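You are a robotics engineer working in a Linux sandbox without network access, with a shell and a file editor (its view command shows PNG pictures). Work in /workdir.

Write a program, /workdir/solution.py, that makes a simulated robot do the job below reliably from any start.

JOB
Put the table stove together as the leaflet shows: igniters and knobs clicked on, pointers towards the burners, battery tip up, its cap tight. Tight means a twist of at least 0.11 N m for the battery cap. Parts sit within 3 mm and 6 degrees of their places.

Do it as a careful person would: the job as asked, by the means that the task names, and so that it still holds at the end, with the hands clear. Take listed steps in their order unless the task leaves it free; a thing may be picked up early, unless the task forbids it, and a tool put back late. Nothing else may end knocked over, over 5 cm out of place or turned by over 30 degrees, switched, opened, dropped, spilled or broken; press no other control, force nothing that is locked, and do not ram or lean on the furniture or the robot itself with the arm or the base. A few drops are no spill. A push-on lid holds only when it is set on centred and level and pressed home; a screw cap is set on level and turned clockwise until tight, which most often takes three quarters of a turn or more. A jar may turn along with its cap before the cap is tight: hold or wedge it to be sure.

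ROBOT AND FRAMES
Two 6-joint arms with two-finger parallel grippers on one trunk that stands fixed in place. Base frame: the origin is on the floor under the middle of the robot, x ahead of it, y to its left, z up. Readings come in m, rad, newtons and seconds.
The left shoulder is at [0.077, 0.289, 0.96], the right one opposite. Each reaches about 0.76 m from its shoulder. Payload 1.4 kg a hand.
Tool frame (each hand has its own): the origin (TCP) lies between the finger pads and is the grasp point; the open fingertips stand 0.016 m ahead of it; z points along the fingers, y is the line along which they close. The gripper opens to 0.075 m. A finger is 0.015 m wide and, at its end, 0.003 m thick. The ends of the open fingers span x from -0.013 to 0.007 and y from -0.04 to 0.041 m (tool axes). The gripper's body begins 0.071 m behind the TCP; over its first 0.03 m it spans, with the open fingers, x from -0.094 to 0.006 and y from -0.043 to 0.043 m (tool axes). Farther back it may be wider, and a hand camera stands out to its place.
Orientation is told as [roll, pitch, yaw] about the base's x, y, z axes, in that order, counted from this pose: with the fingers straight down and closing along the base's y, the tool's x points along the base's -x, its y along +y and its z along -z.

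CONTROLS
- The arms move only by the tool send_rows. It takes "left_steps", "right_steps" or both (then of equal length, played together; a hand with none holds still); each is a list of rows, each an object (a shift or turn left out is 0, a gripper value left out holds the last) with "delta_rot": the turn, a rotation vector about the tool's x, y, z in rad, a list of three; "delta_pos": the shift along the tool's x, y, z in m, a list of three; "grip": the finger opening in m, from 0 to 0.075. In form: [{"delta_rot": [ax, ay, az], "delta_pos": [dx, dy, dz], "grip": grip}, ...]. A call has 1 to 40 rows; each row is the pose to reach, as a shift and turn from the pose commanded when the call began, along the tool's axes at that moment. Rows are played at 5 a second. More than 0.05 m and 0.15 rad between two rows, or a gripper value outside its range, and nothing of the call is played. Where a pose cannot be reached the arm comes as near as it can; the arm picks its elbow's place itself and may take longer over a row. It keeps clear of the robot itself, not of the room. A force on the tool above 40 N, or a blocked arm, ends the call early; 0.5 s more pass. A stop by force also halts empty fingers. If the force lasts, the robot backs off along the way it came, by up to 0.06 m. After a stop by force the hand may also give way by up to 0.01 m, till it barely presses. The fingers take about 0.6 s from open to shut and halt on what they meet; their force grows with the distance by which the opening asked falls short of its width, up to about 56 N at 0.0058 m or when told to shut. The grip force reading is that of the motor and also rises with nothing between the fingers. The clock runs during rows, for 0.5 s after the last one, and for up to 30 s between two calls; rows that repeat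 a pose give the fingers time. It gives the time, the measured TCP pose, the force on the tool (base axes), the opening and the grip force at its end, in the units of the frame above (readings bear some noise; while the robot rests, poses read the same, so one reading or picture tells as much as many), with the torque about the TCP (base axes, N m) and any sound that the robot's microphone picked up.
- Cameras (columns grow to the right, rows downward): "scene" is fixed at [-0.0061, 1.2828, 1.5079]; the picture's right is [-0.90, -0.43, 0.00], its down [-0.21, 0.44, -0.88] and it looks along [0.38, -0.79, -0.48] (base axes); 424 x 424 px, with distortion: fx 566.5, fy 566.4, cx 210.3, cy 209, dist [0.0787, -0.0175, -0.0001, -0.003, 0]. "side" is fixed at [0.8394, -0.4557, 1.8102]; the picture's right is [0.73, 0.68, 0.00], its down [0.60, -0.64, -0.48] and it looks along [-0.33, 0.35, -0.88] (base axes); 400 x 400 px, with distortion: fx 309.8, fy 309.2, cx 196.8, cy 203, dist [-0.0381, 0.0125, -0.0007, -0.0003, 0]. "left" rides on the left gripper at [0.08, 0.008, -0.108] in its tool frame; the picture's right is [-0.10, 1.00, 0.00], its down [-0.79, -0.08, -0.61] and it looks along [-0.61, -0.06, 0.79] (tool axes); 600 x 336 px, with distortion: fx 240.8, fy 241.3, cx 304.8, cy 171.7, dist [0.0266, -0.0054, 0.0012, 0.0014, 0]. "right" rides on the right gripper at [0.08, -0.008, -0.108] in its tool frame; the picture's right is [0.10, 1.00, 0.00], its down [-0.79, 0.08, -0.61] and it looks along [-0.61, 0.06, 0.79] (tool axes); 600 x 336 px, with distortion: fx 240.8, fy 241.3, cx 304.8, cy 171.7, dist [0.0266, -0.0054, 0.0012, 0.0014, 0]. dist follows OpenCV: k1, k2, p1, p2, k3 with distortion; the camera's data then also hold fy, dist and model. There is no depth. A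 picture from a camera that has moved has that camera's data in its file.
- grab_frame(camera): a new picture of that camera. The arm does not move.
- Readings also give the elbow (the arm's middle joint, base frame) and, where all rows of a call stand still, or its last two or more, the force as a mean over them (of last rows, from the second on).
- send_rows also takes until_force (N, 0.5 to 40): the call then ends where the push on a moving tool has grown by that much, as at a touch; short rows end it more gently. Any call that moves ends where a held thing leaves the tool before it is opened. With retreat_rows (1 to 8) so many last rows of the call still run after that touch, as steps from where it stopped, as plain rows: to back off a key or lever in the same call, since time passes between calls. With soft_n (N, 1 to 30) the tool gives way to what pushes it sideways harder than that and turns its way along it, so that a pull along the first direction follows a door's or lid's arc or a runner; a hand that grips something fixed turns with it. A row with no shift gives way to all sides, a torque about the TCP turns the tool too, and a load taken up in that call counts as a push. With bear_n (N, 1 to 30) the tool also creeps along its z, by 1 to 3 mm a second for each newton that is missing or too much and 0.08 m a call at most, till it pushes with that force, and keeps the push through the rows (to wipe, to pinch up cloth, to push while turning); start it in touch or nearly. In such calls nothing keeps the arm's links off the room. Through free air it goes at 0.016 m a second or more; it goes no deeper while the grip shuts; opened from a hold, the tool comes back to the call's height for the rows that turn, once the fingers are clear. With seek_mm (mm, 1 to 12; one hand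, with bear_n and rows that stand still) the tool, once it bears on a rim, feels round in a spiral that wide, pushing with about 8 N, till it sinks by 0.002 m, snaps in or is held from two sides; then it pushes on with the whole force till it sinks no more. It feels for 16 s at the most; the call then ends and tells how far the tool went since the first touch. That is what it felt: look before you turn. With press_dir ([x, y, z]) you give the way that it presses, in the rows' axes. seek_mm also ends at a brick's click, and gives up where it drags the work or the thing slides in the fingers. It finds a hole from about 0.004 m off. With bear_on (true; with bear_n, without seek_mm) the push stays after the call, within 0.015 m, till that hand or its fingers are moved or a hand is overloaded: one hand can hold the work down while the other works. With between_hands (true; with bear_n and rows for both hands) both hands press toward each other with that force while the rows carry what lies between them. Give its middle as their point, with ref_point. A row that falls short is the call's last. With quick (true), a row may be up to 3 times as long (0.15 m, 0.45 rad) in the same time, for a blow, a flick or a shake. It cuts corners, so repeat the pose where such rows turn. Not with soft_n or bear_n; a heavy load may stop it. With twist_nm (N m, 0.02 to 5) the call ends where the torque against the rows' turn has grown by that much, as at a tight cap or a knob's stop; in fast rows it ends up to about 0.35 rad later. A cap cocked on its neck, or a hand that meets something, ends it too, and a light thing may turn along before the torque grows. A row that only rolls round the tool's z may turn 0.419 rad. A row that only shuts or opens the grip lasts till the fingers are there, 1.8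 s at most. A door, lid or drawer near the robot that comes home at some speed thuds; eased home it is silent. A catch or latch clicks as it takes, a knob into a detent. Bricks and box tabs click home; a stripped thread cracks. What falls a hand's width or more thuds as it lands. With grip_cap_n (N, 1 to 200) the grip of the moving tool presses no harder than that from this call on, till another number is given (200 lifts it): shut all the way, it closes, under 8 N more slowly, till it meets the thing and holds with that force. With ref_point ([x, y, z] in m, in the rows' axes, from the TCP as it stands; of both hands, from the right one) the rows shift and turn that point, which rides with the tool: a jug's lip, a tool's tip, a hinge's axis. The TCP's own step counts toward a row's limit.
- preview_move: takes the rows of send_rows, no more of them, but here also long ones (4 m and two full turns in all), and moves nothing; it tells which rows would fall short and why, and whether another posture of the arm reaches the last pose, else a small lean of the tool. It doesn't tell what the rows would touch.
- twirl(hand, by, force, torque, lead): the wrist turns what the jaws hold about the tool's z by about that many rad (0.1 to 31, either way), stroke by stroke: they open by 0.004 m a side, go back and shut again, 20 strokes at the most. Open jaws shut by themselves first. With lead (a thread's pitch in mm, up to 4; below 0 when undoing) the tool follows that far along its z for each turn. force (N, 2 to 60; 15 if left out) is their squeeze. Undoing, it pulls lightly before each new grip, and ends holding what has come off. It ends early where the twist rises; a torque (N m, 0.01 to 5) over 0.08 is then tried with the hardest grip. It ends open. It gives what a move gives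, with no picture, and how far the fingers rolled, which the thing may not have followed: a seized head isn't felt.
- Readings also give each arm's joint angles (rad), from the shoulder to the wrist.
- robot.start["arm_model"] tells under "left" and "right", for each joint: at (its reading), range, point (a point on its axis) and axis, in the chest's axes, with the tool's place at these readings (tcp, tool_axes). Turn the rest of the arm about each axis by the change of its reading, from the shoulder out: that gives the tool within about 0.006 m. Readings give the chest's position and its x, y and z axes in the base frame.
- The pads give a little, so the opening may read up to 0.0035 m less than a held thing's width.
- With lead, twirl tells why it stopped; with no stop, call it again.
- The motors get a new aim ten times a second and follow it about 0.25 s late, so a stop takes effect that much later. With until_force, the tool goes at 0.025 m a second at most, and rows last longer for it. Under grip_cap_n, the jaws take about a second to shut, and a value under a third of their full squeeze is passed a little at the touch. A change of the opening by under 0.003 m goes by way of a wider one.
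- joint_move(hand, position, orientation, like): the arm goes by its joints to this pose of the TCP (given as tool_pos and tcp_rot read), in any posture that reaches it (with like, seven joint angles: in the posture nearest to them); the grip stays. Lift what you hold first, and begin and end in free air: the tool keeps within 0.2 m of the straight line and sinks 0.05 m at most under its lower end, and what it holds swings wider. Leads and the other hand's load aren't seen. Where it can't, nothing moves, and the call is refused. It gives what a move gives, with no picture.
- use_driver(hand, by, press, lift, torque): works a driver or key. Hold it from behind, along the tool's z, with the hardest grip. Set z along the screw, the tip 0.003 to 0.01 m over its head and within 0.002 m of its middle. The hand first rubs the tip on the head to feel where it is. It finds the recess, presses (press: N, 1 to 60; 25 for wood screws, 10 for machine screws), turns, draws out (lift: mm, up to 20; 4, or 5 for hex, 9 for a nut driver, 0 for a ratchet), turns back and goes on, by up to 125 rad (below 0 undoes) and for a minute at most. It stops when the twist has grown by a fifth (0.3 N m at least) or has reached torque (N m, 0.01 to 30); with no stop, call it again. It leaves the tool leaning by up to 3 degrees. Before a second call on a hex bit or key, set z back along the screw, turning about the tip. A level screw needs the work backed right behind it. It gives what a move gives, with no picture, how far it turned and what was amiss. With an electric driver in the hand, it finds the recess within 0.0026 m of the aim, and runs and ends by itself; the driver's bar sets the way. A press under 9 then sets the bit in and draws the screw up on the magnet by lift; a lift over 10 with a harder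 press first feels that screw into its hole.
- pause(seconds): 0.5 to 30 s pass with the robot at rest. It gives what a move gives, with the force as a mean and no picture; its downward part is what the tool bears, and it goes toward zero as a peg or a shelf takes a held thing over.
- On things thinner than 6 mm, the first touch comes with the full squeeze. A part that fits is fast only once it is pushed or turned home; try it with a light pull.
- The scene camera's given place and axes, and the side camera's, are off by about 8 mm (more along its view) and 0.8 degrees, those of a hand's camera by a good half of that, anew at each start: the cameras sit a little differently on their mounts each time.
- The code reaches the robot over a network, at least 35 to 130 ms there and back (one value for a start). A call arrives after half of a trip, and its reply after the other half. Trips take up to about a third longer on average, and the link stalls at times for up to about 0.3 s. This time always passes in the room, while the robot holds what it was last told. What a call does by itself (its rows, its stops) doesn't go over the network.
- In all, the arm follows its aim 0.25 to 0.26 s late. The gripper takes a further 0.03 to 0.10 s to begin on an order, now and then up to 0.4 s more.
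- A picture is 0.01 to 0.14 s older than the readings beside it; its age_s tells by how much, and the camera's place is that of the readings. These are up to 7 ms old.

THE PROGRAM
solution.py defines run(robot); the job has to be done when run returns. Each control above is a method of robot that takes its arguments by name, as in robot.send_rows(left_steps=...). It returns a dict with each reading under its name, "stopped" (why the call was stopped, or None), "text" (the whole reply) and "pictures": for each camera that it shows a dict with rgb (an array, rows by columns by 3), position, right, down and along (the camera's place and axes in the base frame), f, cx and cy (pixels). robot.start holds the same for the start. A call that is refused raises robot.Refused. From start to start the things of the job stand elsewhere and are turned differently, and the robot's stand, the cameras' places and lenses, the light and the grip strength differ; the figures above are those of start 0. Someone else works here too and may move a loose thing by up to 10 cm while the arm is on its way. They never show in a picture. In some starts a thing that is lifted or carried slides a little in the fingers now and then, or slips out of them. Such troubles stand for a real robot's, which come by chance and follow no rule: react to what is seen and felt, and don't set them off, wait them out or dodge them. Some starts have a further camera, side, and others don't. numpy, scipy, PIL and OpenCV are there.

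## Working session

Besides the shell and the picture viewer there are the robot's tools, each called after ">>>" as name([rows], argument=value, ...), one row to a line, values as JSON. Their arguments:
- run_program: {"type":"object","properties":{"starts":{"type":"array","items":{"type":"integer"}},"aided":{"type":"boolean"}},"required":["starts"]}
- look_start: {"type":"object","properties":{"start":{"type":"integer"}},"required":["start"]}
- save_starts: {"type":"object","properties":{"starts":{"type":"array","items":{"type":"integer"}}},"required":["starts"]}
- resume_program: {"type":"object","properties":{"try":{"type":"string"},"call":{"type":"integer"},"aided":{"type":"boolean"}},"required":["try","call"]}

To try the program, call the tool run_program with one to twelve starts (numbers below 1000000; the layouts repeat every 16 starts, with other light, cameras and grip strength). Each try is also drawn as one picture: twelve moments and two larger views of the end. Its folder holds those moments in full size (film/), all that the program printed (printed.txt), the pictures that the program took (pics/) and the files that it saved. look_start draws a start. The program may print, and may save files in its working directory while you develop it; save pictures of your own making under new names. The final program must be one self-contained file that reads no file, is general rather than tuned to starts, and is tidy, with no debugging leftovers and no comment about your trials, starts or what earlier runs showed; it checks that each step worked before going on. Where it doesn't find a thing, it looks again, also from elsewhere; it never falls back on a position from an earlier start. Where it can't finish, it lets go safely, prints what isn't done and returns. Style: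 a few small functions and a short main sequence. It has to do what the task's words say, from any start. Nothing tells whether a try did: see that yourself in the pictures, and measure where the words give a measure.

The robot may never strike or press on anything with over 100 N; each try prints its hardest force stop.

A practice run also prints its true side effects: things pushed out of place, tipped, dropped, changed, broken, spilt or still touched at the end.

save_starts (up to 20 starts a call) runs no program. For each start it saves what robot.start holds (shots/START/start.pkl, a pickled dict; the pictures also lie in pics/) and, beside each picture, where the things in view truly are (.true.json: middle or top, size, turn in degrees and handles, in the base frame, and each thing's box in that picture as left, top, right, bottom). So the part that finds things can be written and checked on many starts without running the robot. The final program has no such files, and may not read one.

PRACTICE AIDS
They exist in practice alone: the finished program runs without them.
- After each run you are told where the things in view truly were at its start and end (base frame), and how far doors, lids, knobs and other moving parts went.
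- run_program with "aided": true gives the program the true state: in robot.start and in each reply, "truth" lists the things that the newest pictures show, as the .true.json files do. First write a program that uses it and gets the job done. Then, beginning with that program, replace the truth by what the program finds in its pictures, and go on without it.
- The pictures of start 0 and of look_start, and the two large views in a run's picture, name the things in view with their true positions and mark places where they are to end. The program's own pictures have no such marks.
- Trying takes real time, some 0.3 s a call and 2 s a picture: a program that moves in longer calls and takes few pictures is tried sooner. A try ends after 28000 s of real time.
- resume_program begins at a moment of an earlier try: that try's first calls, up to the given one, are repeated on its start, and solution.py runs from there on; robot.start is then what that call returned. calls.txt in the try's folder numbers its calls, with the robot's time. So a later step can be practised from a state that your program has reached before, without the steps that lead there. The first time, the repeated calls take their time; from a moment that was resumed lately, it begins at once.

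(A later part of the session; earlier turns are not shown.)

```bash
cd /workdir; ls; ls src dev runs; wc -l src/*
```

```text
dev
pics
runs
shots
solution.py
src
start0
v
dev:
_core.py
a1.py
a2.py
ba.py
ba2.py
base.py
build.py
cal2.pkl
cal2.py
cal3.py
cal_data.pkl
calib0.py
calib1.py
crop.py
dv.py
fake.py
fing.py
kin.py
ld.py
logw.py
parts_ba.py
parts_ba2.py
reach.py
run_exp1.py
run_survey.py
sh.py
stove_ba.py
stove_fits.pkl
stove_fits2.pkl
sv.py
t.py
t1.py
vis0.py

runs:
002_start10
003_start0
003_start15
003_start2
004_start15
004_start31
004_start47
005_start15
005_start2
005_start5
005_start8
006_start16
006_start17
006_start18
006_start19
006_start20
006_start21
006_start22
006_start23
006_start24
006_start25
006_start26
006_start27
007_start35
007_start54
007_start71

src:
10_geometry.py
20_shapes.py
25_things.py
30_vision.py
40_hand.py
50_arm.py
60_scene.py
   94 src/10_geometry.py
   80 src/20_shapes.py
   10 src/25_things.py
  187 src/30_vision.py
   67 src/40_hand.py
  191 src/50_arm.py
   94 src/60_scene.py
  723 total
```

```bash
cd /workdir; cat src/10_geometry.py src/20_shapes.py src/25_things.py src/30_vision.py
```

```text
import itertools
from types import SimpleNamespace

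import cv2
import numpy as np
from scipy.linalg import block_diag
from scipy.spatial.transform import Rotation

MM = 0.001
DEG = np.pi / 180
AHEAD, LEFT, UP = np.eye(3)
FINGERS_DOWN = np.diag([-1.0, 1.0, -1.0, 1.0])


# ---------------------------------------------------------------- poses (4 x 4 matrices)

def pose(at=(0, 0, 0), turn=(0, 0, 0)):
    T = np.eye(4)
    T[:3, :3] = cv2.Rodrigues(np.array(turn, float))[0] if np.ndim(turn) == 1 else turn
    T[:3, 3] = at
    return T


def turns(axis, angles):
    """One pose for each angle about the axis."""
    T = np.tile(np.eye(4), (len(angles), 1, 1))
    T[:, :3, :3] = Rotation.from_rotvec(np.outer(angles, axis)).as_matrix()
    return T


def rotvec(T):
    return Rotation.from_matrix(T[..., :3, :3]).as_rotvec()


def inverse(T):
    return np.linalg.inv(T)


def carry(T, points):
    return np.asarray(points, float) @ np.swapaxes(T[..., :3, :3], -1, -2) + (
        T[:3, 3] if T.ndim == 2 else T[..., None, :3, 3])


def nudged(T, step, pivot):
    """T after a shift (step[:3]) and a turn (step[3:]) about the pivot."""
    return pose(pivot + step[:3], step[3:]) @ pose(-pivot) @ T


def step_between(A, B, pivot):
    """The step that nudges A to B."""
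    change = B @ inverse(A)
    return np.r_[carry(change, pivot) - pivot, rotvec(change)]


def lever(arm):
    """Turns a step about some point into the same step about that point plus arm."""
    M = np.eye(6)
    M[:3, 3:] = np.cross(np.eye(3), arm).T
    return M


def both_axes(T):
    return np.kron(np.eye(2), T[:3, :3])


def spread(shift_mm, turn_deg):
    """The covariance of a step."""
    return np.diag(np.r_[np.ones(3) * shift_mm * MM, np.ones(3) * turn_deg * DEG] ** 2)


def norm(v):
    return np.linalg.norm(v, axis=-1)


def unit(v):
    return v / np.maximum(norm(v), 1e-12)[..., None]


def wrapped(angle, period=2 * np.pi):
    return (angle + period / 2) % period - period / 2


def tilt_of(T):
    return np.arccos(np.clip(T[2, 2], -1, 1))


def yaw_of(T):
    return np.arctan2(T[1, 0] - T[0, 1], T[0, 0] + T[1, 1])


def upright(T):
    return pose(T[:3, 3], UP * yaw_of(T))


# ---------------------------------------------------------------- shapes

class Shape:
    """A rigid thing made of discs (inner and outer radius, bottom, top[, x, y]) and bars (two corners), in mm.

    Of a dark thing only the outline shows. Edges below `lowest` are not looked for.
    """

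    def __init__(self, discs=(), bars=(), dark=False, lowest=-1000):
        self.discs = np.array([(*disc, 0, 0)[:6] for disc in discs], float).reshape(-1, 6) * MM
        self.bars = np.sort(np.array(bars, float).reshape(-1, 2, 3), axis=1) * MM
        self.dark = dark
        edges = np.concatenate([*self.rims(), *self.bar_edges()])
        self.radius, (self.bottom, self.top) = norm(edges[:, 0, :2]).max(), np.percentile(edges[:, 0, 2], (0, 100))
        edges = edges[(edges[:, 0, 2] >= lowest * MM) & (self.distance(edges[:, 0]) > -0.2 * MM)]
        self.points, self.steps, self.faces = edges[:, 0], edges[:, 1], edges[:, 2:]
        self.walls = np.array([(x, y, r, z0 + (z1 - z0) * (k + 0.5) / n, (z1 - z0) / n, side)
                               for _, r, z0, z1, x, y in self.discs for n in [int((z1 - z0) / (2 * MM))]
                               for k in range(n) for side in (-1, 1)]).reshape(-1, 6)

    def rims(self):
        """Points on the discs' edges, each with its step along the edge and the normals of its two faces."""
        for inner, outer, bottom, top, x, y in self.discs:
            for (r, out), (z, up) in itertools.product(((outer, 1), (inner, -1)), ((bottom, -1), (top, 1))):
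                if r > 0:
                    n = int(np.clip(r / MM * 3, 16, 84))
                    radial = turns(UP, (np.arange(n) + 0.5) * 2 * np.pi / n)[:, :3, 0]
                    yield np.stack([[x, y, z] + r * radial, np.cross(UP, radial) * 2 * np.pi * r / n,
                                    out * radial, up * UP + 0 * radial], 1)

    def bar_edges(self):
        for corners, i, a, b in itertools.product(self.bars, range(3), (0, 1), (0, 1)):
            j, k = (i + 1) % 3, (i + 2) % 3
            n = int(np.clip((corners[1, i] - corners[0, i]) / (4 * MM), 1, 50))
            edge = np.zeros((n, 4, 3))
            edge[:, 1, i] = (corners[1, i] - corners[0, i]) / n
            edge[:, 0, i] = corners[0, i] + (np.arange(n) + 0.5) * edge[:, 1, i]
            edge[:, 0, j], edge[:, 0, k] = corners[a, j], corners[b, k]
            edge[:, 2, j], edge[:, 3, k] = 2 * a - 1, 2 * b - 1
            yield edge

    def edges(self, eye):
        """The edge points that face the eye, with their steps along the edge and their outward directions."""
        facing = np.einsum("nfi,ni->nf", self.faces, eye - self.points) > 0
        shown = facing.sum(1) == 1 if self.dark else facing.any(1)
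        x, y, r, z, height, side = self.walls.T
        angle = np.arctan2(eye[1] - y, eye[0] - x)
        angle += side * np.arccos(np.minimum(r / (np.hypot(eye[0] - x, eye[1] - y) + 1e-9), 1))
        radial = np.c_[np.cos(angle), np.sin(angle), 0 * angle]
        edges = np.stack([np.vstack([self.points[shown], np.c_[x, y, z] + r[:, None] * radial]),
                          np.vstack([self.steps[shown], np.outer(height, UP)]),
                          np.vstack([self.faces[shown].sum(1), radial])])
        return edges[:, ~self.hides(2 * edges[0] - eye, eye)] if self.dark else edges

    def hides(self, points, eye, skin=0.3 * MM):
        """Whether the shape stands between each point and the eye."""
        ray = (eye - points + 1e-9)[:, None]
        inner, outer, bottom, top = self.discs.T[:4]
        a, b = ((z - points[:, 2:]) / ray[..., 2] for z in (bottom + skin, top - skin))
        enter, leave = np.maximum(np.minimum(a, b), 0), np.minimum(np.maximum(a, b), 1)
        offset, flat = points[:, None, :2] - self.discs[:, 4:], ray[..., :2]
        nearest = np.clip(-(offset * flat).sum(-1) / (flat ** 2).sum(-1), enter, leave)
        near, first, last = (norm(offset + t[..., None] * flat) for t in (nearest, enter, leave))
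        hidden = ((enter < leave) & (near < outer - skin) & (np.maximum(first, last) > inner + skin)).any(1)
        a, b = (self.bars[:, 0] + skin - points[:, None]) / ray, (self.bars[:, 1] - skin - points[:, None]) / ray
        enter, leave = np.minimum(a, b).max(-1), np.maximum(a, b).min(-1)
        return hidden | (np.maximum(enter, 0) < np.minimum(leave, 1)).any(1)

    def distance(self, points):
        """From each point to the shape; below zero inside it."""
        def outside(gaps):
            return norm(np.maximum(gaps, 0)) + np.minimum(gaps.max(-1), 0)

        inner, outer, bottom, top = self.discs.T[:4]
        r, z = norm(points[:, None, :2] - self.discs[:, 4:]), points[:, 2:]
        gaps = np.stack([np.maximum(r - outer, np.where(inner > 0, inner - r, -1)), np.maximum(bottom - z, z - top)], -1)
        bar_gaps = np.maximum(self.bars[:, 0] - points[:, None], points[:, None] - self.bars[:, 1])
        return np.hstack([outside(gaps), outside(bar_gaps)]).min(1)


# The stove's frame: the middle of its top plate, x from the knobs to the burners, the large burner at +y.
TABLE_Z, MAT_Z, PLATE_Z = 0.74, 0.75, 0.806
SEAT_X, KNOB_X, SIDE_Y, SEAT_TOP = 31.4, -77.3, 95.9, 11.4
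STOVE = Shape(
    [disc for y, r, pin in ((SIDE_Y, 44.25, 37), (-SIDE_Y, 37.25, 30)) for disc in (
        (14.5, r, 0, SEAT_TOP, SEAT_X, y), (0, 2.1, SEAT_TOP, 20, SEAT_X - pin, y),
        (0, 11.6, 0, 2, KNOB_X, y), (0, 4, 2, 19.3, KNOB_X, y))] + [(8, 11.3, 0, 13.2, KNOB_X, 0)],
    [((-109.8, -190, -56), (109.8, 190, 0))], lowest=-1)


# ---------------------------------------------------------------- fitting shapes to pictures

def camera_pose(picture):
    axes = np.array([picture["right"], picture["down"], picture["along"]]).T
    return pose(picture["position"], Rotation.from_matrix(axes).as_matrix())


def gradients(image, blur=0.8):
    x = np.arange(-3, 4)
    bell = np.exp(-0.5 * (x / blur) ** 2)
    slope, bell = x * bell / (x * x * bell).sum(), bell / bell.sum()
    return cv2.sepFilter2D(image, cv2.CV_32F, slope, bell), cv2.sepFilter2D(image, cv2.CV_32F, bell, slope)


def edge_field(gx, gy, soft=4.0):
    """The edges' directions as cosine and sine of twice their angle, near unit length for a clear edge."""
    power = (gx * gx + gy * gy).sum(-1) + soft ** 2
    return (gx * gx - gy * gy).sum(-1) / power, 2 * (gx * gy).sum(-1) / power


class View:
    """A picture, the pose of its camera, and the pixels that the hand leaves free."""

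    def __init__(self, picture, camera):
        self.lens, self.rgb, self.camera = picture, picture["rgb"], camera
        self.gx, self.gy = gradients(self.rgb)
        self.free = np.zeros(self.rgb.shape[:2], np.uint8)
        self.free[4:-3, 3:-3] = 1
        self.fields = None

    @property
    def eye(self):
        return self.camera[:3, 3]

    def pixel(self, points):
        lens, local = self.lens, (points - self.eye) @ self.camera[:3, :3]
        depth = np.maximum(local[..., 2], 0.005)
        x, y = local[..., 0] / depth, local[..., 1] / depth
        k1, k2, p1, p2 = lens["dist"][:4]
        r2 = np.minimum(x * x + y * y, 3)
        bulge = 1 + k1 * r2 + k2 * r2 * r2
        return np.stack([lens["f"] * (x * bulge + 2 * p1 * x * y + p2 * (r2 + 2 * x * x)) + lens["cx"],
                         lens["fy"] * (y * bulge + p1 * (r2 + 2 * y * y) + 2 * p2 * x * y) + lens["cy"]], -1)

    def at(self, image, pixels):
        u, v = (pixels[..., 0] + 0.5).astype(int), (pixels[..., 1] + 0.5).astype(int)
        return image[np.clip(v, 0, image.shape[0] - 1), np.clip(u, 0, image.shape[1] - 1)]

    def shows(self, points):
        return (self.at(self.free, self.pixel(points)) > 0) & ((points - self.eye) @ self.camera[:3, 2] > 0.02)

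    def edges_near(self, pixels, normals, dark, reach):
        """Offsets and weights of the three clearest edges along each normal."""
        offsets = np.arange(-reach, reach + 0.01, 0.5)
        grid = (pixels[:, None] + offsets[:, None] * normals[:, None]).astype(np.float32)
        gx, gy = (cv2.remap(g, grid, None, cv2.INTER_CUBIC, borderMode=cv2.BORDER_REPLICATE) for g in (self.gx, self.gy))
        nx, ny = normals.T[..., None, None].astype(np.float32)
        across, along = gx * nx + gy * ny, norm(gy * nx - gx * ny)
        across = np.where(dark[:, None], across.sum(-1) / 3 ** 0.5, norm(across))
        before, here, after = across[:, :-2], across[:, 1:-1], across[:, 2:]
        peaks = np.where((here >= before) & (here > after), np.maximum(here - 1.3 * along[:, 1:-1], 0), 0)
        places = offsets[1:-1] + 0.25 * (before - after) / np.minimum(before - 2 * here + after, -1e-6)
        best = np.argsort(-peaks, 1)[:, :3]
        peaks = np.take_along_axis(peaks, best, 1)
        return np.take_along_axis(places, best, 1), peaks ** 2 / (peaks ** 2 + 9) * np.sqrt(peaks / (peaks[:, :1] + 1e-6))

    def rough_match(self, pixels, normals, dark):
        """How well each set of pixels lies on edges that run across the normals."""
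        if self.fields is None:
            gx, gy = self.gx.sum(-1), self.gy.sum(-1)
            length = np.sqrt(gx * gx + gy * gy + 20 ** 2)
            fields = np.dstack([*edge_field(self.gx, self.gy), gx / length, gy / length])
            self.fields = cv2.GaussianBlur(fields * self.free[..., None], (0, 0), 1.2)
        nx, ny = normals.T
        wanted = np.c_[~dark * (nx * nx - ny * ny), ~dark * 2 * nx * ny, dark * nx, dark * ny]
        return np.einsum("snk,nk->s", self.at(self.fields, pixels), wanted.astype(np.float32))


def edges_in(view, things, others=(), motion=np.eye(4)):
    """The edge points of the things that the view shows, once they have moved by `motion`."""
    placed = [(thing.shape, motion @ thing.pose) for thing in things]
    found = []
    for shape, T in placed:
        points, steps, outward = shape.edges(carry(inverse(T), view.eye))
        found.append(np.c_[carry(T, points), steps @ T[:3, :3].T, outward @ T[:3, :3].T, np.full(len(points), shape.dark)])
    found = np.vstack(found)
    found = found[view.shows(found[:, :3])]
    for shape, T in placed + [(thing.shape, thing.pose) for thing in others]:
        back = inverse(T)
        found = found[~shape.hides(carry(back, found[:, :3]), carry(back, view.eye))]
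    back = inverse(motion)
    return SimpleNamespace(points=carry(back, found[:, :3]), steps=found[:, 3:6] @ back[:3, :3].T,
                           outward=found[:, 6:9] @ back[:3, :3].T, dark=found[:, 9] > 0)


def projected(view, edges, step, pivot):
    """Pixels, normals and lengths of the edge points after the step, and how a further step moves the pixels."""
    motion = nudged(np.eye(4), step, pivot)
    points = carry(motion, edges.points)
    shifts = np.stack([0 * points, 0.01 * edges.steps @ motion[:3, :3].T, 1e-5 * edges.outward @ motion[:3, :3].T,
                       *(1e-5 * axis + 0 * points for axis in np.eye(3))])
    pixels = view.pixel(points + shifts)
    along, outward, by_shift = pixels[1] - pixels[0], pixels[2] - pixels[0], (pixels[3:] - pixels[0]).transpose(1, 2, 0) / 1e-5
    normals = unit(along[:, ::-1] * [-1, 1])
    normals *= np.where((normals * outward).sum(1) < 0, -1, 1)[:, None]
    by_turn = np.cross((points - pivot - step[:3])[:, None], by_shift)
    return pixels[0], normals, 100 * norm(along), np.concatenate([by_shift, by_turn], -1)


def refine(view, edges, pivot, cov, step, scales):
    """Draws the edge points to the picture's edges; cov holds the step near zero."""
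    prior = np.linalg.inv(cov + 1e-12 * np.eye(6))
    for scale in scales:
        pixels, normals, lengths, moves = projected(view, edges, step, pivot)
        slopes = np.einsum("nk,nki->ni", normals, moves)
        offsets, weights = view.edges_near(pixels, normals, edges.dark, max(2.5 * scale, 2.5))
        trust, change = np.minimum(lengths / 3, 1)[:, None] / max(scale, 0.7) ** 2, np.zeros(6)
        for _ in range(4):
            pull = weights * np.exp(-0.5 * ((offsets - (slopes @ change)[:, None]) / scale) ** 2)
            pull *= trust / (pull.sum(1, keepdims=True) + 0.15)
            information = (slopes.T * pull.sum(1)) @ slopes + prior
            change = np.linalg.solve(information, slopes.T @ (pull * offsets).sum(1) - prior @ step)
        step = step + change
    met = (weights * np.exp(-0.5 * ((offsets - (slopes @ change)[:, None]) / 0.7) ** 2)).max(1)
    return SimpleNamespace(step=step, cov=np.linalg.inv(information), support=met @ lengths / lengths.sum(),
                           length=lengths.sum(), surprise=np.sqrt(step @ prior @ step))


def rough_steps(view, edges, pivot, start, cov, count):
    """The most promising among many steps drawn from cov round the start."""
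    some = slice(None, None, 1 + len(edges.points) // 150)
    pixels, normals, _, moves = (a[some] for a in projected(view, edges, start, pivot))
    steps = np.random.default_rng(0).multivariate_normal(np.zeros(6), cov, 2500, method="eigh")
    shifts = (steps @ moves.reshape(-1, 6).T).astype(np.float32).reshape(len(steps), -1, 2)
    scores = view.rough_match(pixels.astype(np.float32) + shifts, normals, edges.dark[some])
    return start + steps[np.argsort(-scores)[:count]]


def fit(view, things, pivot, cov, others=(), tries=4, start=np.zeros(6), search=None):
    """The step about the pivot that lays the things on the picture's edges, and the share of them that is met."""
    nothing = SimpleNamespace(step=np.zeros(6), cov=cov, support=0.0, length=0.0, surprise=0.0)
    edges = edges_in(view, things, others, nudged(np.eye(4), start, pivot))
    if len(edges.points) < 12:
        return nothing
    starts = [start, *(rough_steps(view, edges, pivot, start, cov if search is None else search, tries) if tries else ())]
    best = max((refine(view, edges, pivot, cov, step, (2.5, 1.5, 1.0)) for step in starts),
               key=lambda found: found.support - 0.004 * found.surprise ** 2)
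    edges = edges_in(view, things, others, nudged(np.eye(4), best.step, pivot))
    return refine(view, edges, pivot, cov, best.step, (1.5, 1.0, 0.7, 0.5)) if len(edges.points) >= 12 else nothing


class Plane:
    """A view laid flat on a level plane over the table."""
    CELL = 1.5 * MM
    X, Y = np.arange(0.16, 0.86, CELL), np.arange(-0.78, 0.78, CELL)

    def __init__(self, view, height):
        self.height = height
        x, y = self.X[abs(self.X - view.eye[0]) < 0.5], self.Y[abs(self.Y - view.eye[1]) < 0.45]
        self.points = np.dstack([*np.meshgrid(x, y, indexing="ij"), np.full((len(x), len(y)), height)]).astype(np.float32)
        self.pixels = view.pixel(self.points).astype(np.float32)
        self.free = view.shows(self.points).astype(np.float32)
        self.rgb = self.laid(view.rgb)
        self.field = [f * self.free for f in edge_field(*gradients(self.rgb))]

    def laid(self, image):
        return cv2.remap(image, self.pixels, None, cv2.INTER_LINEAR, borderMode=cv2.BORDER_REPLICATE)

    def grid(self, radius):
        reach = int(radius / self.CELL) + 3
        return np.mgrid[-reach:reach + 1, -reach:reach + 1].astype(np.float32) * self.CELL

    def circles(self, radius):
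        """For each place, how much of a circle round it runs along edges."""
        down, across = self.grid(radius)
        ring = np.exp(-0.5 * ((np.hypot(down, across) - radius) / self.CELL) ** 2)
        twice = 2 * np.arctan2(down, across)
        votes = sum(cv2.filter2D(f, -1, ring * g(twice)) for f, g in zip(self.field, (np.cos, np.sin)))
        return votes / np.maximum(cv2.filter2D(self.free, -1, ring), 0.6 * ring.sum())

    def peaks(self, score, count, apart):
        size = int(apart / self.CELL) | 1
        rows, columns = np.nonzero(score >= cv2.dilate(score, np.ones((size, size))).clip(1e-3))
        best = np.argsort(-score[rows, columns])[:count]
        return [(score[i, j], self.points[i, j].astype(float)) for i, j in zip(rows[best], columns[best])]
```

```bash
cd /workdir; cat src/40_hand.py src/50_arm.py src/60_scene.py
```

```text
# ---------------------------------------------------------------- the hand

OPEN = 0.075
# Cuts through a finger, in mm: z, x of its front and of its back, its thickness in front, its set-back behind.
FINGER = np.array([(15.3, 6.1, -4.9, 2.9, 0), (8, 5.7, -11.8, 4.45, 0), (0, 5.3, -19, 6.2, 0.1),
                   (-8, 4.9, -27, 7.85, 0.8), (-18, 4.3, -36.5, 12.3, 1.5), (-30, 3.7, -48, 18.05, 1.5),
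                   (-42, 3, -59.5, 23.8, 1.5), (-49, 2.6, -66, 26.55, 1.5)]) * MM


def finger_corners(gap):
    """By finger and cut, the corners front outside, back inside, front inside and back outside."""
    z, front, back, thick, set_back = FINGER.T
    corners = np.stack([np.c_[front, thick, z], np.c_[back, set_back, z],
                        np.c_[front, 0 * z, z], np.c_[back, set_back + 3 * MM, z]], 1) + gap / 2 * LEFT
    return np.stack([corners, corners * [1, -1, 1]])


def lattice(*spans):
    return np.stack(np.meshgrid(*(np.linspace(*span) for span in spans)), -1).reshape(-1, 3) * MM


def hand_points(gap):
    """Points all over the hand in the tool frame, and the room that each of them wants."""
    corners = finger_corners(gap)
    corners = np.concatenate([corners, (corners[:, 1:] + corners[:, :-1]) / 2], 1)
    fingers = np.concatenate([corners, (corners[:, :, :2] + corners[:, :, 1::-1]) / 2], 2).reshape(-1, 3)
    body = lattice((-94, 6, 6), (-48, 48, 5), (-105, -68, 2))
    camera = lattice((64, 96, 3), (-22, 22, 4), (-124, -94, 2))
    wrist = lattice((-75, -10, 2), (-35, 35, 2), (-200, -140, 2))
    points = np.vstack([fingers, body, camera, wrist])
    return points, np.clip(0.07 * (0.012 - points[:, 2]), 0, 0.005)


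class FingerOutline:
    """The outline of the open fingers as their camera sees it."""
    dark = True

    def __init__(self, gap):
        rows = []
        for finger, side in zip(finger_corners(gap), (1, -1)):
            for line, outward in ((finger[:, 0], side * LEFT), (finger[:5, 1], -side * LEFT)):
                rows += [(a + (b - a) * t, (b - a) / 6, outward) for a, b in zip(line, line[1:]) for t in np.arange(0.5, 6) / 6]
        self.rows = np.swapaxes(rows, 0, 1)

    def edges(self, eye):
        return self.rows

    def hides(self, points, eye):
        return np.zeros(len(points), bool)


def mask_hand(view, tool, gap):
    corners, half = finger_corners(gap), max(gap / 2 + 0.027, 0.056) / MM
    pieces = [finger[i:i + 2].reshape(-1, 3) for finger in corners for i in range(len(FINGER) - 1)]
    hand = np.zeros_like(view.free)
    for piece in [*pieces, lattice((-3, 4, 2), (-half, half, 2), (-85, -48.5, 2))]:
        cv2.fillConvexPoly(hand, cv2.convexHull(np.round(view.pixel(carry(tool, piece))).astype(np.int32)), 1)
    view.free[cv2.dilate(hand, cv2.getStructuringElement(cv2.MORPH_ELLIPSE, (7, 7))) > 0] = 0


def true_mount(picture, mount, gap):
    """The camera's pose in the tool frame as the fingers' outline tells it, and how well that outline was met."""
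    fingers = SimpleNamespace(shape=FingerOutline(gap), pose=np.eye(4))
    found = fit(View(picture, mount), [fingers], mount[:3, 3], spread(5, 0.4), tries=12)
    return inverse(nudged(np.eye(4), found.step, mount[:3, 3])) @ mount, found.support


# ---------------------------------------------------------------- the arms

class Trouble(Exception):
    """A step did not work out."""


class Chain:
    """An arm's kinematics: a turret, three parallel joints and a two-joint wrist."""
    USED = [0, 1, 3, 4, 5, 6]

    def __init__(self, start, side):
        model, chest = start["arm_model"][side], pose(start["chest position"], np.array(start["chest axes"]).T)
        self.limits, self.zero = np.array(model["range"])[self.USED], np.array(model["at"])[self.USED]
        self.points = carry(chest, model["point"])[self.USED]
        self.axes = unit(np.array(model["axis"])[self.USED] @ chest[:3, :3].T)
        self.tip = chest @ pose(model["tcp"], Rotation.from_matrix(np.array(model["tool_axes"]).T).as_matrix())
        straight = np.array([0, 0, 0, 0, np.pi / 2, 0])
        self.tip, self.points, self.axes = self.frames(straight)
        self.zero, self.foot = straight, self.points[0]
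        point, axis = self.points[5], self.axes[5]
        self.wrist = point + axis * ((self.points[4] - point) @ axis)
        self.links = np.diff(self.flat(np.vstack([self.points[1:4], self.wrist])))
        self.limits[2, 0] = 0.2 - np.angle(self.links[1] / self.links[0])

    @staticmethod
    def flat(v):
        return v[..., 2] + 1j * v[..., 0]

    def frames(self, q):
        """The tool's pose, and a point and the direction of each joint's axis."""
        T, points, axes = np.eye(4), [], []
        for point, axis, angle in zip(self.points, self.axes, q - self.zero):
            points.append(carry(T, point))
            axes.append(T[:3, :3] @ axis)
            T = T @ pose(point, axis * angle) @ pose(-point)
        return T @ self.tip, np.array(points), np.array(axes)

    def tool(self, q):
        return self.frames(q)[0]

    def joints(self, tools):
        """The joint angles for a stack of tool poses, elbow up."""
        flat, (upper, fore, last), moved = self.flat, self.links, tools @ inverse(self.tip)
        wrist = (moved[:, :3] @ np.r_[self.wrist, 1]) - self.foot
        heading = np.arctan2(wrist[:, 1], wrist[:, 0])
        turned = (turns(UP, -heading) @ moved)[:, :3, :3]
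        roll_axis = turned @ self.axes[5]
        swing = np.arcsin(np.clip(roll_axis @ np.cross(self.axes[4], self.axes[5]), -1, 1))
        pitch = np.angle(flat(roll_axis) / flat(self.axes[5]) * -1j) + np.pi / 2
        span = wrist[:, 2] + 1j * norm(wrist[:, :2]) - flat(self.points[1] - self.foot) - last * np.exp(1j * pitch)
        bend = np.arccos(np.clip((abs(span) ** 2 - abs(upper) ** 2 - abs(fore) ** 2) / (2 * abs(upper * fore)), -1, 1))
        elbow = bend - np.angle(fore / upper)
        shoulder = np.angle(span / (upper + fore * np.exp(1j * elbow)))
        rest = (turns(self.axes[4], -swing) @ turns(LEFT, -pitch))[:, :3, :3] @ turned
        return np.c_[heading * self.axes[0, 2], shoulder, elbow, pitch - shoulder - elbow,
                     swing + np.pi / 2, rotvec(rest) @ self.axes[5]]

    def room(self, q):
        """How far the joint nearest to a limit is from it."""
        return np.minimum(q - self.limits[:, 0], self.limits[:, 1] - q).min(-1)


class Arm:
    """One arm. Its joints stick and trail their aim by `lag`.

    `error` separates its readings from its true pose: joint offsets, a step at the foot, a step at the hand,
    and joint offsets that pass as the arm moves. Pictures of the stove keep it up to date.
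    """
    PASSING = np.diag([1.5, 2, 2, 4, 4, 4]) ** 2 * 1e-6

    def __init__(self, robot, side):
        self.robot, self.side, self.chain = robot, side, Chain(robot.start, side)
        self.error = np.zeros(24)
        self.cov = block_diag(np.eye(6) * (2 * DEG) ** 2, spread([20, 20, 8], [0.4, 0.4, 3]), spread(1, 0.4), self.PASSING)
        self.lag = np.array([6, 24, 20, 17, 15, 16]) * 0.001 * np.array([[-1], [1]])
        self.take_in(robot.start)
        self.aim, self.looked_from = self.reading, self.q
        self.given_mount = self.mount = inverse(self.reading) @ camera_pose(robot.start["pictures"][side])

    def take_in(self, reply):
        turn = Rotation.from_euler("xyz", reply[self.side + "_tcp_rot"]).as_matrix()
        self.locate(pose(reply[self.side + "_tool_pos"], turn) @ FINGERS_DOWN)
        self.gap, self.force = reply[self.side + "_finger_gap"], np.array(reply[self.side + "_ft_force"])

    def locate(self, reading):
        self.reading, self.q = reading, self.chain.joints(reading[None])[0]

    def corrections(self):
        joints, foot, hand, passing = self.error.reshape(4, 6)
        return joints + passing, nudged(np.eye(4), foot, self.chain.foot), pose(*hand.reshape(2, 3))

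    def tool_at(self, q):
        joints, foot, wrist = self.corrections()
        return foot @ self.chain.tool(q + joints) @ wrist

    def joints_for(self, tools):
        joints, foot, wrist = self.corrections()
        q = self.chain.joints((inverse(foot) @ tools @ inverse(wrist)).reshape(-1, 4, 4)) - joints
        return q.reshape(*tools.shape[:-2], 6)

    @property
    def tool(self):
        return self.tool_at(self.q)

    def jacobian(self, pivot):
        joints, foot, _ = self.corrections()
        _, points, axes = self.chain.frames(self.q + joints)
        axes = axes @ foot[:3, :3].T
        return np.c_[np.cross(axes, pivot - carry(foot, points)), axes].T

    def sensitivity(self, pivot):
        """The hand's step about the pivot for a change of each entry of `error`."""
        tool, by_joints = self.tool, self.jacobian(pivot)
        return np.hstack([by_joints, lever(pivot - self.chain.foot), lever(pivot - tool[:3, 3]) @ both_axes(tool), by_joints])

    def doubt(self, pivot):
        H = self.sensitivity(pivot)
        return H @ self.cov @ H.T

    def correct(self, found, pivot):
        """Takes in that something fixed appeared moved by found.step."""
        seen_from, prior = inverse(nudged(np.eye(4), found.step, pivot)) @ self.tool, self.doubt(pivot)
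        gain = self.cov @ self.sensitivity(pivot).T @ np.linalg.inv(prior)
        for _ in range(3):
            self.error += gain @ step_between(self.tool, seen_from, pivot)
        self.cov -= gain @ (prior - found.cov) @ gain.T
        self.cov = (self.cov + self.cov.T) / 2

    def send(self, aims, grip=None, **options):
        """Plays the aims, with further rows where two of them lie too far apart, until a call is stopped."""
        poses = [self.aim]
        for aim in aims:
            last = poses[-1]
            step = step_between(last, aim, last[:3, 3])
            count = int(max(norm(step[:3]) / 0.048, norm(step[3:]) / 0.146)) + 1
            poses += [nudged(last, step * (k + 1) / count, last[:3, 3]) for k in range(count)]
        for first in range(1, len(poses), 40):
            shifts = inverse(self.aim) @ poses[first:first + 40]
            rows = [{"delta_pos": T[:3, 3].tolist(), "delta_rot": rotvec(T).tolist(),
                     **({} if grip is None else {"grip": float(np.clip(grip, 0, OPEN))})} for T in shifts]
            reply = self.robot.send_rows(**{self.side + "_steps": rows}, **options)
            self.take_in(reply)
            self.aim = self.reading if reply["stopped"] else self.aim @ shifts[-1]
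            if reply["stopped"]:
                break
        return reply

    def ahead(self, motion):
        """How far each joint's aim has to run ahead for it to make this motion."""
        return np.where(motion > 0, self.lag[1], self.lag[0]) * np.clip(abs(motion) / 0.002, 0, 1)

    def aim_for(self, q):
        return self.chain.tool(np.clip(q, self.chain.limits[:, 0] + 0.005, self.chain.limits[:, 1] - 0.005))

    def follow(self, path, grip=None, stride=0.04, rest=1, **options):
        """Moves through the joint angles of the path."""
        aims, last = [], self.q
        for q in path:
            step = step_between(self.chain.tool(last), self.chain.tool(q), self.chain.tool(last)[:3, 3])
            count = int(max(norm(step[:3]) / stride, norm(step[3:]) / 0.135, abs(q - last).max() / 0.2)) + 1
            aims += [self.aim_for(last + (q - last) * (k + 1) / count + self.ahead(q - last)) for k in range(count)]
            last = q
        return self.send(aims + aims[-1:] * rest, grip, **options)

    def settle(self, goal, within, tries=4):
        """Edges up to the tool pose, learning how far the joints trail, and leaves them without strain."""
        q = self.joints_for(goal)
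        for _ in range(tries):
            miss = step_between(self.tool, goal, goal[:3, 3])
            if norm(miss[:3]) < within and norm(miss[3:]) < 10 * within:
                break
            motion = q - self.q
            self.send([self.aim_for(q + self.ahead(motion))] * 3 + [self.aim_for(q)])
            for way, moved in enumerate((motion < -0.002, motion > 0.002)):
                self.lag[way, moved] += 0.6 * np.clip(q - self.q, -0.008, 0.008)[moved]

    def look(self):
        picture = self.robot.grab_frame(camera=self.side)["pictures"][self.side]
        self.locate(camera_pose(picture) @ inverse(self.given_mount))
        kept = 0.85 * np.exp(-2 * norm(self.q - self.looked_from))
        fade = np.r_[np.ones(18), np.full(6, kept)]
        self.error, self.cov, self.looked_from = self.error * fade, self.cov * np.outer(fade, fade), self.q
        self.cov[18:, 18:] += (1 - kept ** 2) * self.PASSING
        return picture

    def view(self, picture):
        view = View(picture, self.tool @ self.mount)
        mask_hand(view, self.tool, self.gap)
        return view


# ---------------------------------------------------------------- moving about the table

def tool_facing(heading, pitch):
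    """Tool poses at the origin whose fingers lean by the pitch from straight down towards the heading."""
    heading, pitch = (a.ravel() for a in np.meshgrid(heading, pitch))
    return turns(UP, heading) @ turns(LEFT, -pitch) @ FINGERS_DOWN


def lifted(tools, by):
    return pose(UP * by) @ tools


def clearance(tools, gap, things, load=None):
    """For each tool pose, how far the hand and its load keep from the table and the things, up to 30 mm."""
    points, room = hand_points(gap)
    if load is not None:
        carried = carry(load.in_hand, load.shape.points[::3])
        points, room = np.vstack([points, carried]), np.r_[room, np.zeros(len(carried))]
    points = carry(tools.reshape(-1, 4, 4), points)
    low = points[..., 2] < PLATE_Z + 0.1
    spots = points[low]
    gaps = np.minimum(spots[:, 2] - TABLE_Z, 0.035)
    for thing in things:
        local = carry(inverse(thing.pose), spots)
        near = (local[:, 0] ** 2 + local[:, 1] ** 2 < (thing.shape.radius + 0.03) ** 2) & (local[:, 2] < thing.shape.top + 0.03)
        gaps[near] = np.minimum(gaps[near], thing.shape.distance(local[near]))
    everywhere = np.full(low.shape, 0.035)
    everywhere[low] = gaps
    return (everywhere - room).min(-1).clip(None, 0.03).reshape(tools.shape[:-2])


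def raised(arm, q, height):
    """Joint angles that hold the tool at the height or above, as nearly over its place at q as the arm can."""
    tool = arm.tool_at(q)
    inward = unit((arm.chain.foot - tool[:3, 3]) * [1, 1, 0])
    options = [nudged(lifted(tool, max(height - tool[2, 3], 0)), np.r_[inward * pull, np.cross(UP, inward) * -lean], tool[:3, 3])
               for lean in (0, 0.15, 0.3, 0.5) for pull in (0, 0.01, -0.01, 0.02, -0.02, 0.04, -0.04, 0.06, 0.09)]
    joints = arm.joints_for(np.array(options))
    return next((q for q in joints if arm.chain.room(q) > 0.02), q)


def route(arm, goal, things, load=None, margin=0.02):
    """The lowest path to the goal's joint angles that keeps clear of everything."""
    def slack(path):
        legs = [np.linspace(a, b, int(norm(b - a) / 0.04) + 2) for a, b in zip([arm.q, *path], path)]
        tools = np.array([arm.tool_at(q) for q in np.vstack(legs)])
        gaps = clearance(tools, arm.gap, things, load)
        ends = [gaps[i] - 0.001 + 0.25 * norm(tools[:, :3, 3] - tools[i, :3, 3]) for i in (0, -1)]
        return (gaps - np.minimum(np.minimum(*ends), margin)).min()

    level, tried = max(arm.tool[2, 3], arm.tool_at(goal)[2, 3]), []
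    for lift in (None, 0, 0.02, 0.04, 0.07, 0.1, 0.14, 0.18):
        path = [goal] if lift is None else [raised(arm, arm.q, level + lift), raised(arm, goal, level + lift), goal]
        tried.append((slack(path), path))
        if tried[-1][0] >= 0:
            break
    return max(tried, key=lambda entry: entry[0])[1]


def vantage(arm, target, distance, things, heading=0, pitch=-20, lowest=0):
    """Joint angles from which the camera shows the target in the free part of its picture.

    The heading, counted from the arm's own, and the pitch are wishes, in degrees.
    """
    headings, pitches = np.arange(-90, 91, 15), np.arange(-25, 46, 5)
    away = target - arm.chain.foot
    tools = tool_facing(np.arctan2(away[1], away[0]) + headings * DEG, pitches * DEG)
    tools[:, :3, 3] = target - tools[:, :3, :3] @ (arm.mount[:3, 3] + distance * np.array([-0.36, 0, 0.93]))
    joints = arm.joints_for(tools)
    cost = (abs(pitches - pitch)[:, None] + 0.25 * abs(headings - heading)).ravel().astype(float)
    usable = (arm.chain.room(joints) > 0.08) & (tools[:, 2, 3] > lowest)
    usable[usable] = clearance(tools[usable], arm.gap, things) > 0.02
    return joints[np.argmin(np.where(usable, cost, np.inf))] if usable.any() else None


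def stove_guesses(view):
    """Poses of the stove that put its two burner seats on circles in the picture."""
    plane = Plane(view, PLATE_Z + SEAT_TOP * MM)
    large, small = (plane.peaks(plane.circles(r * MM), 6, 0.04) for r in STOVE.discs[[0, 4], 1] / MM)
    pairs = sorted(((s + t, a, b) for s, a in large for t, b in small if abs(norm(a - b) - 2 * SIDE_Y * MM) < 0.025),
                   key=lambda pair: -pair[0])
    return [pose((a + b) / 2, UP * np.arctan2(b[0] - a[0], a[1] - b[1])) @ pose(np.array([-SEAT_X, 0, -SEAT_TOP]) * MM)
            for _, a, b in pairs[:3]]


def stove_sighting(view, others=()):
    """The stove's pose as it appears in the view, or None."""
    for guess in stove_guesses(view):
        found = fit(view, [SimpleNamespace(shape=STOVE, pose=guess)], guess[:3, 3], spread([5, 5, 8], [2.5, 2.5, 1.5]), others, 10)
        if found.support > 0.55:
            return nudged(guess, found.step, guess[:3, 3])
    return None
```

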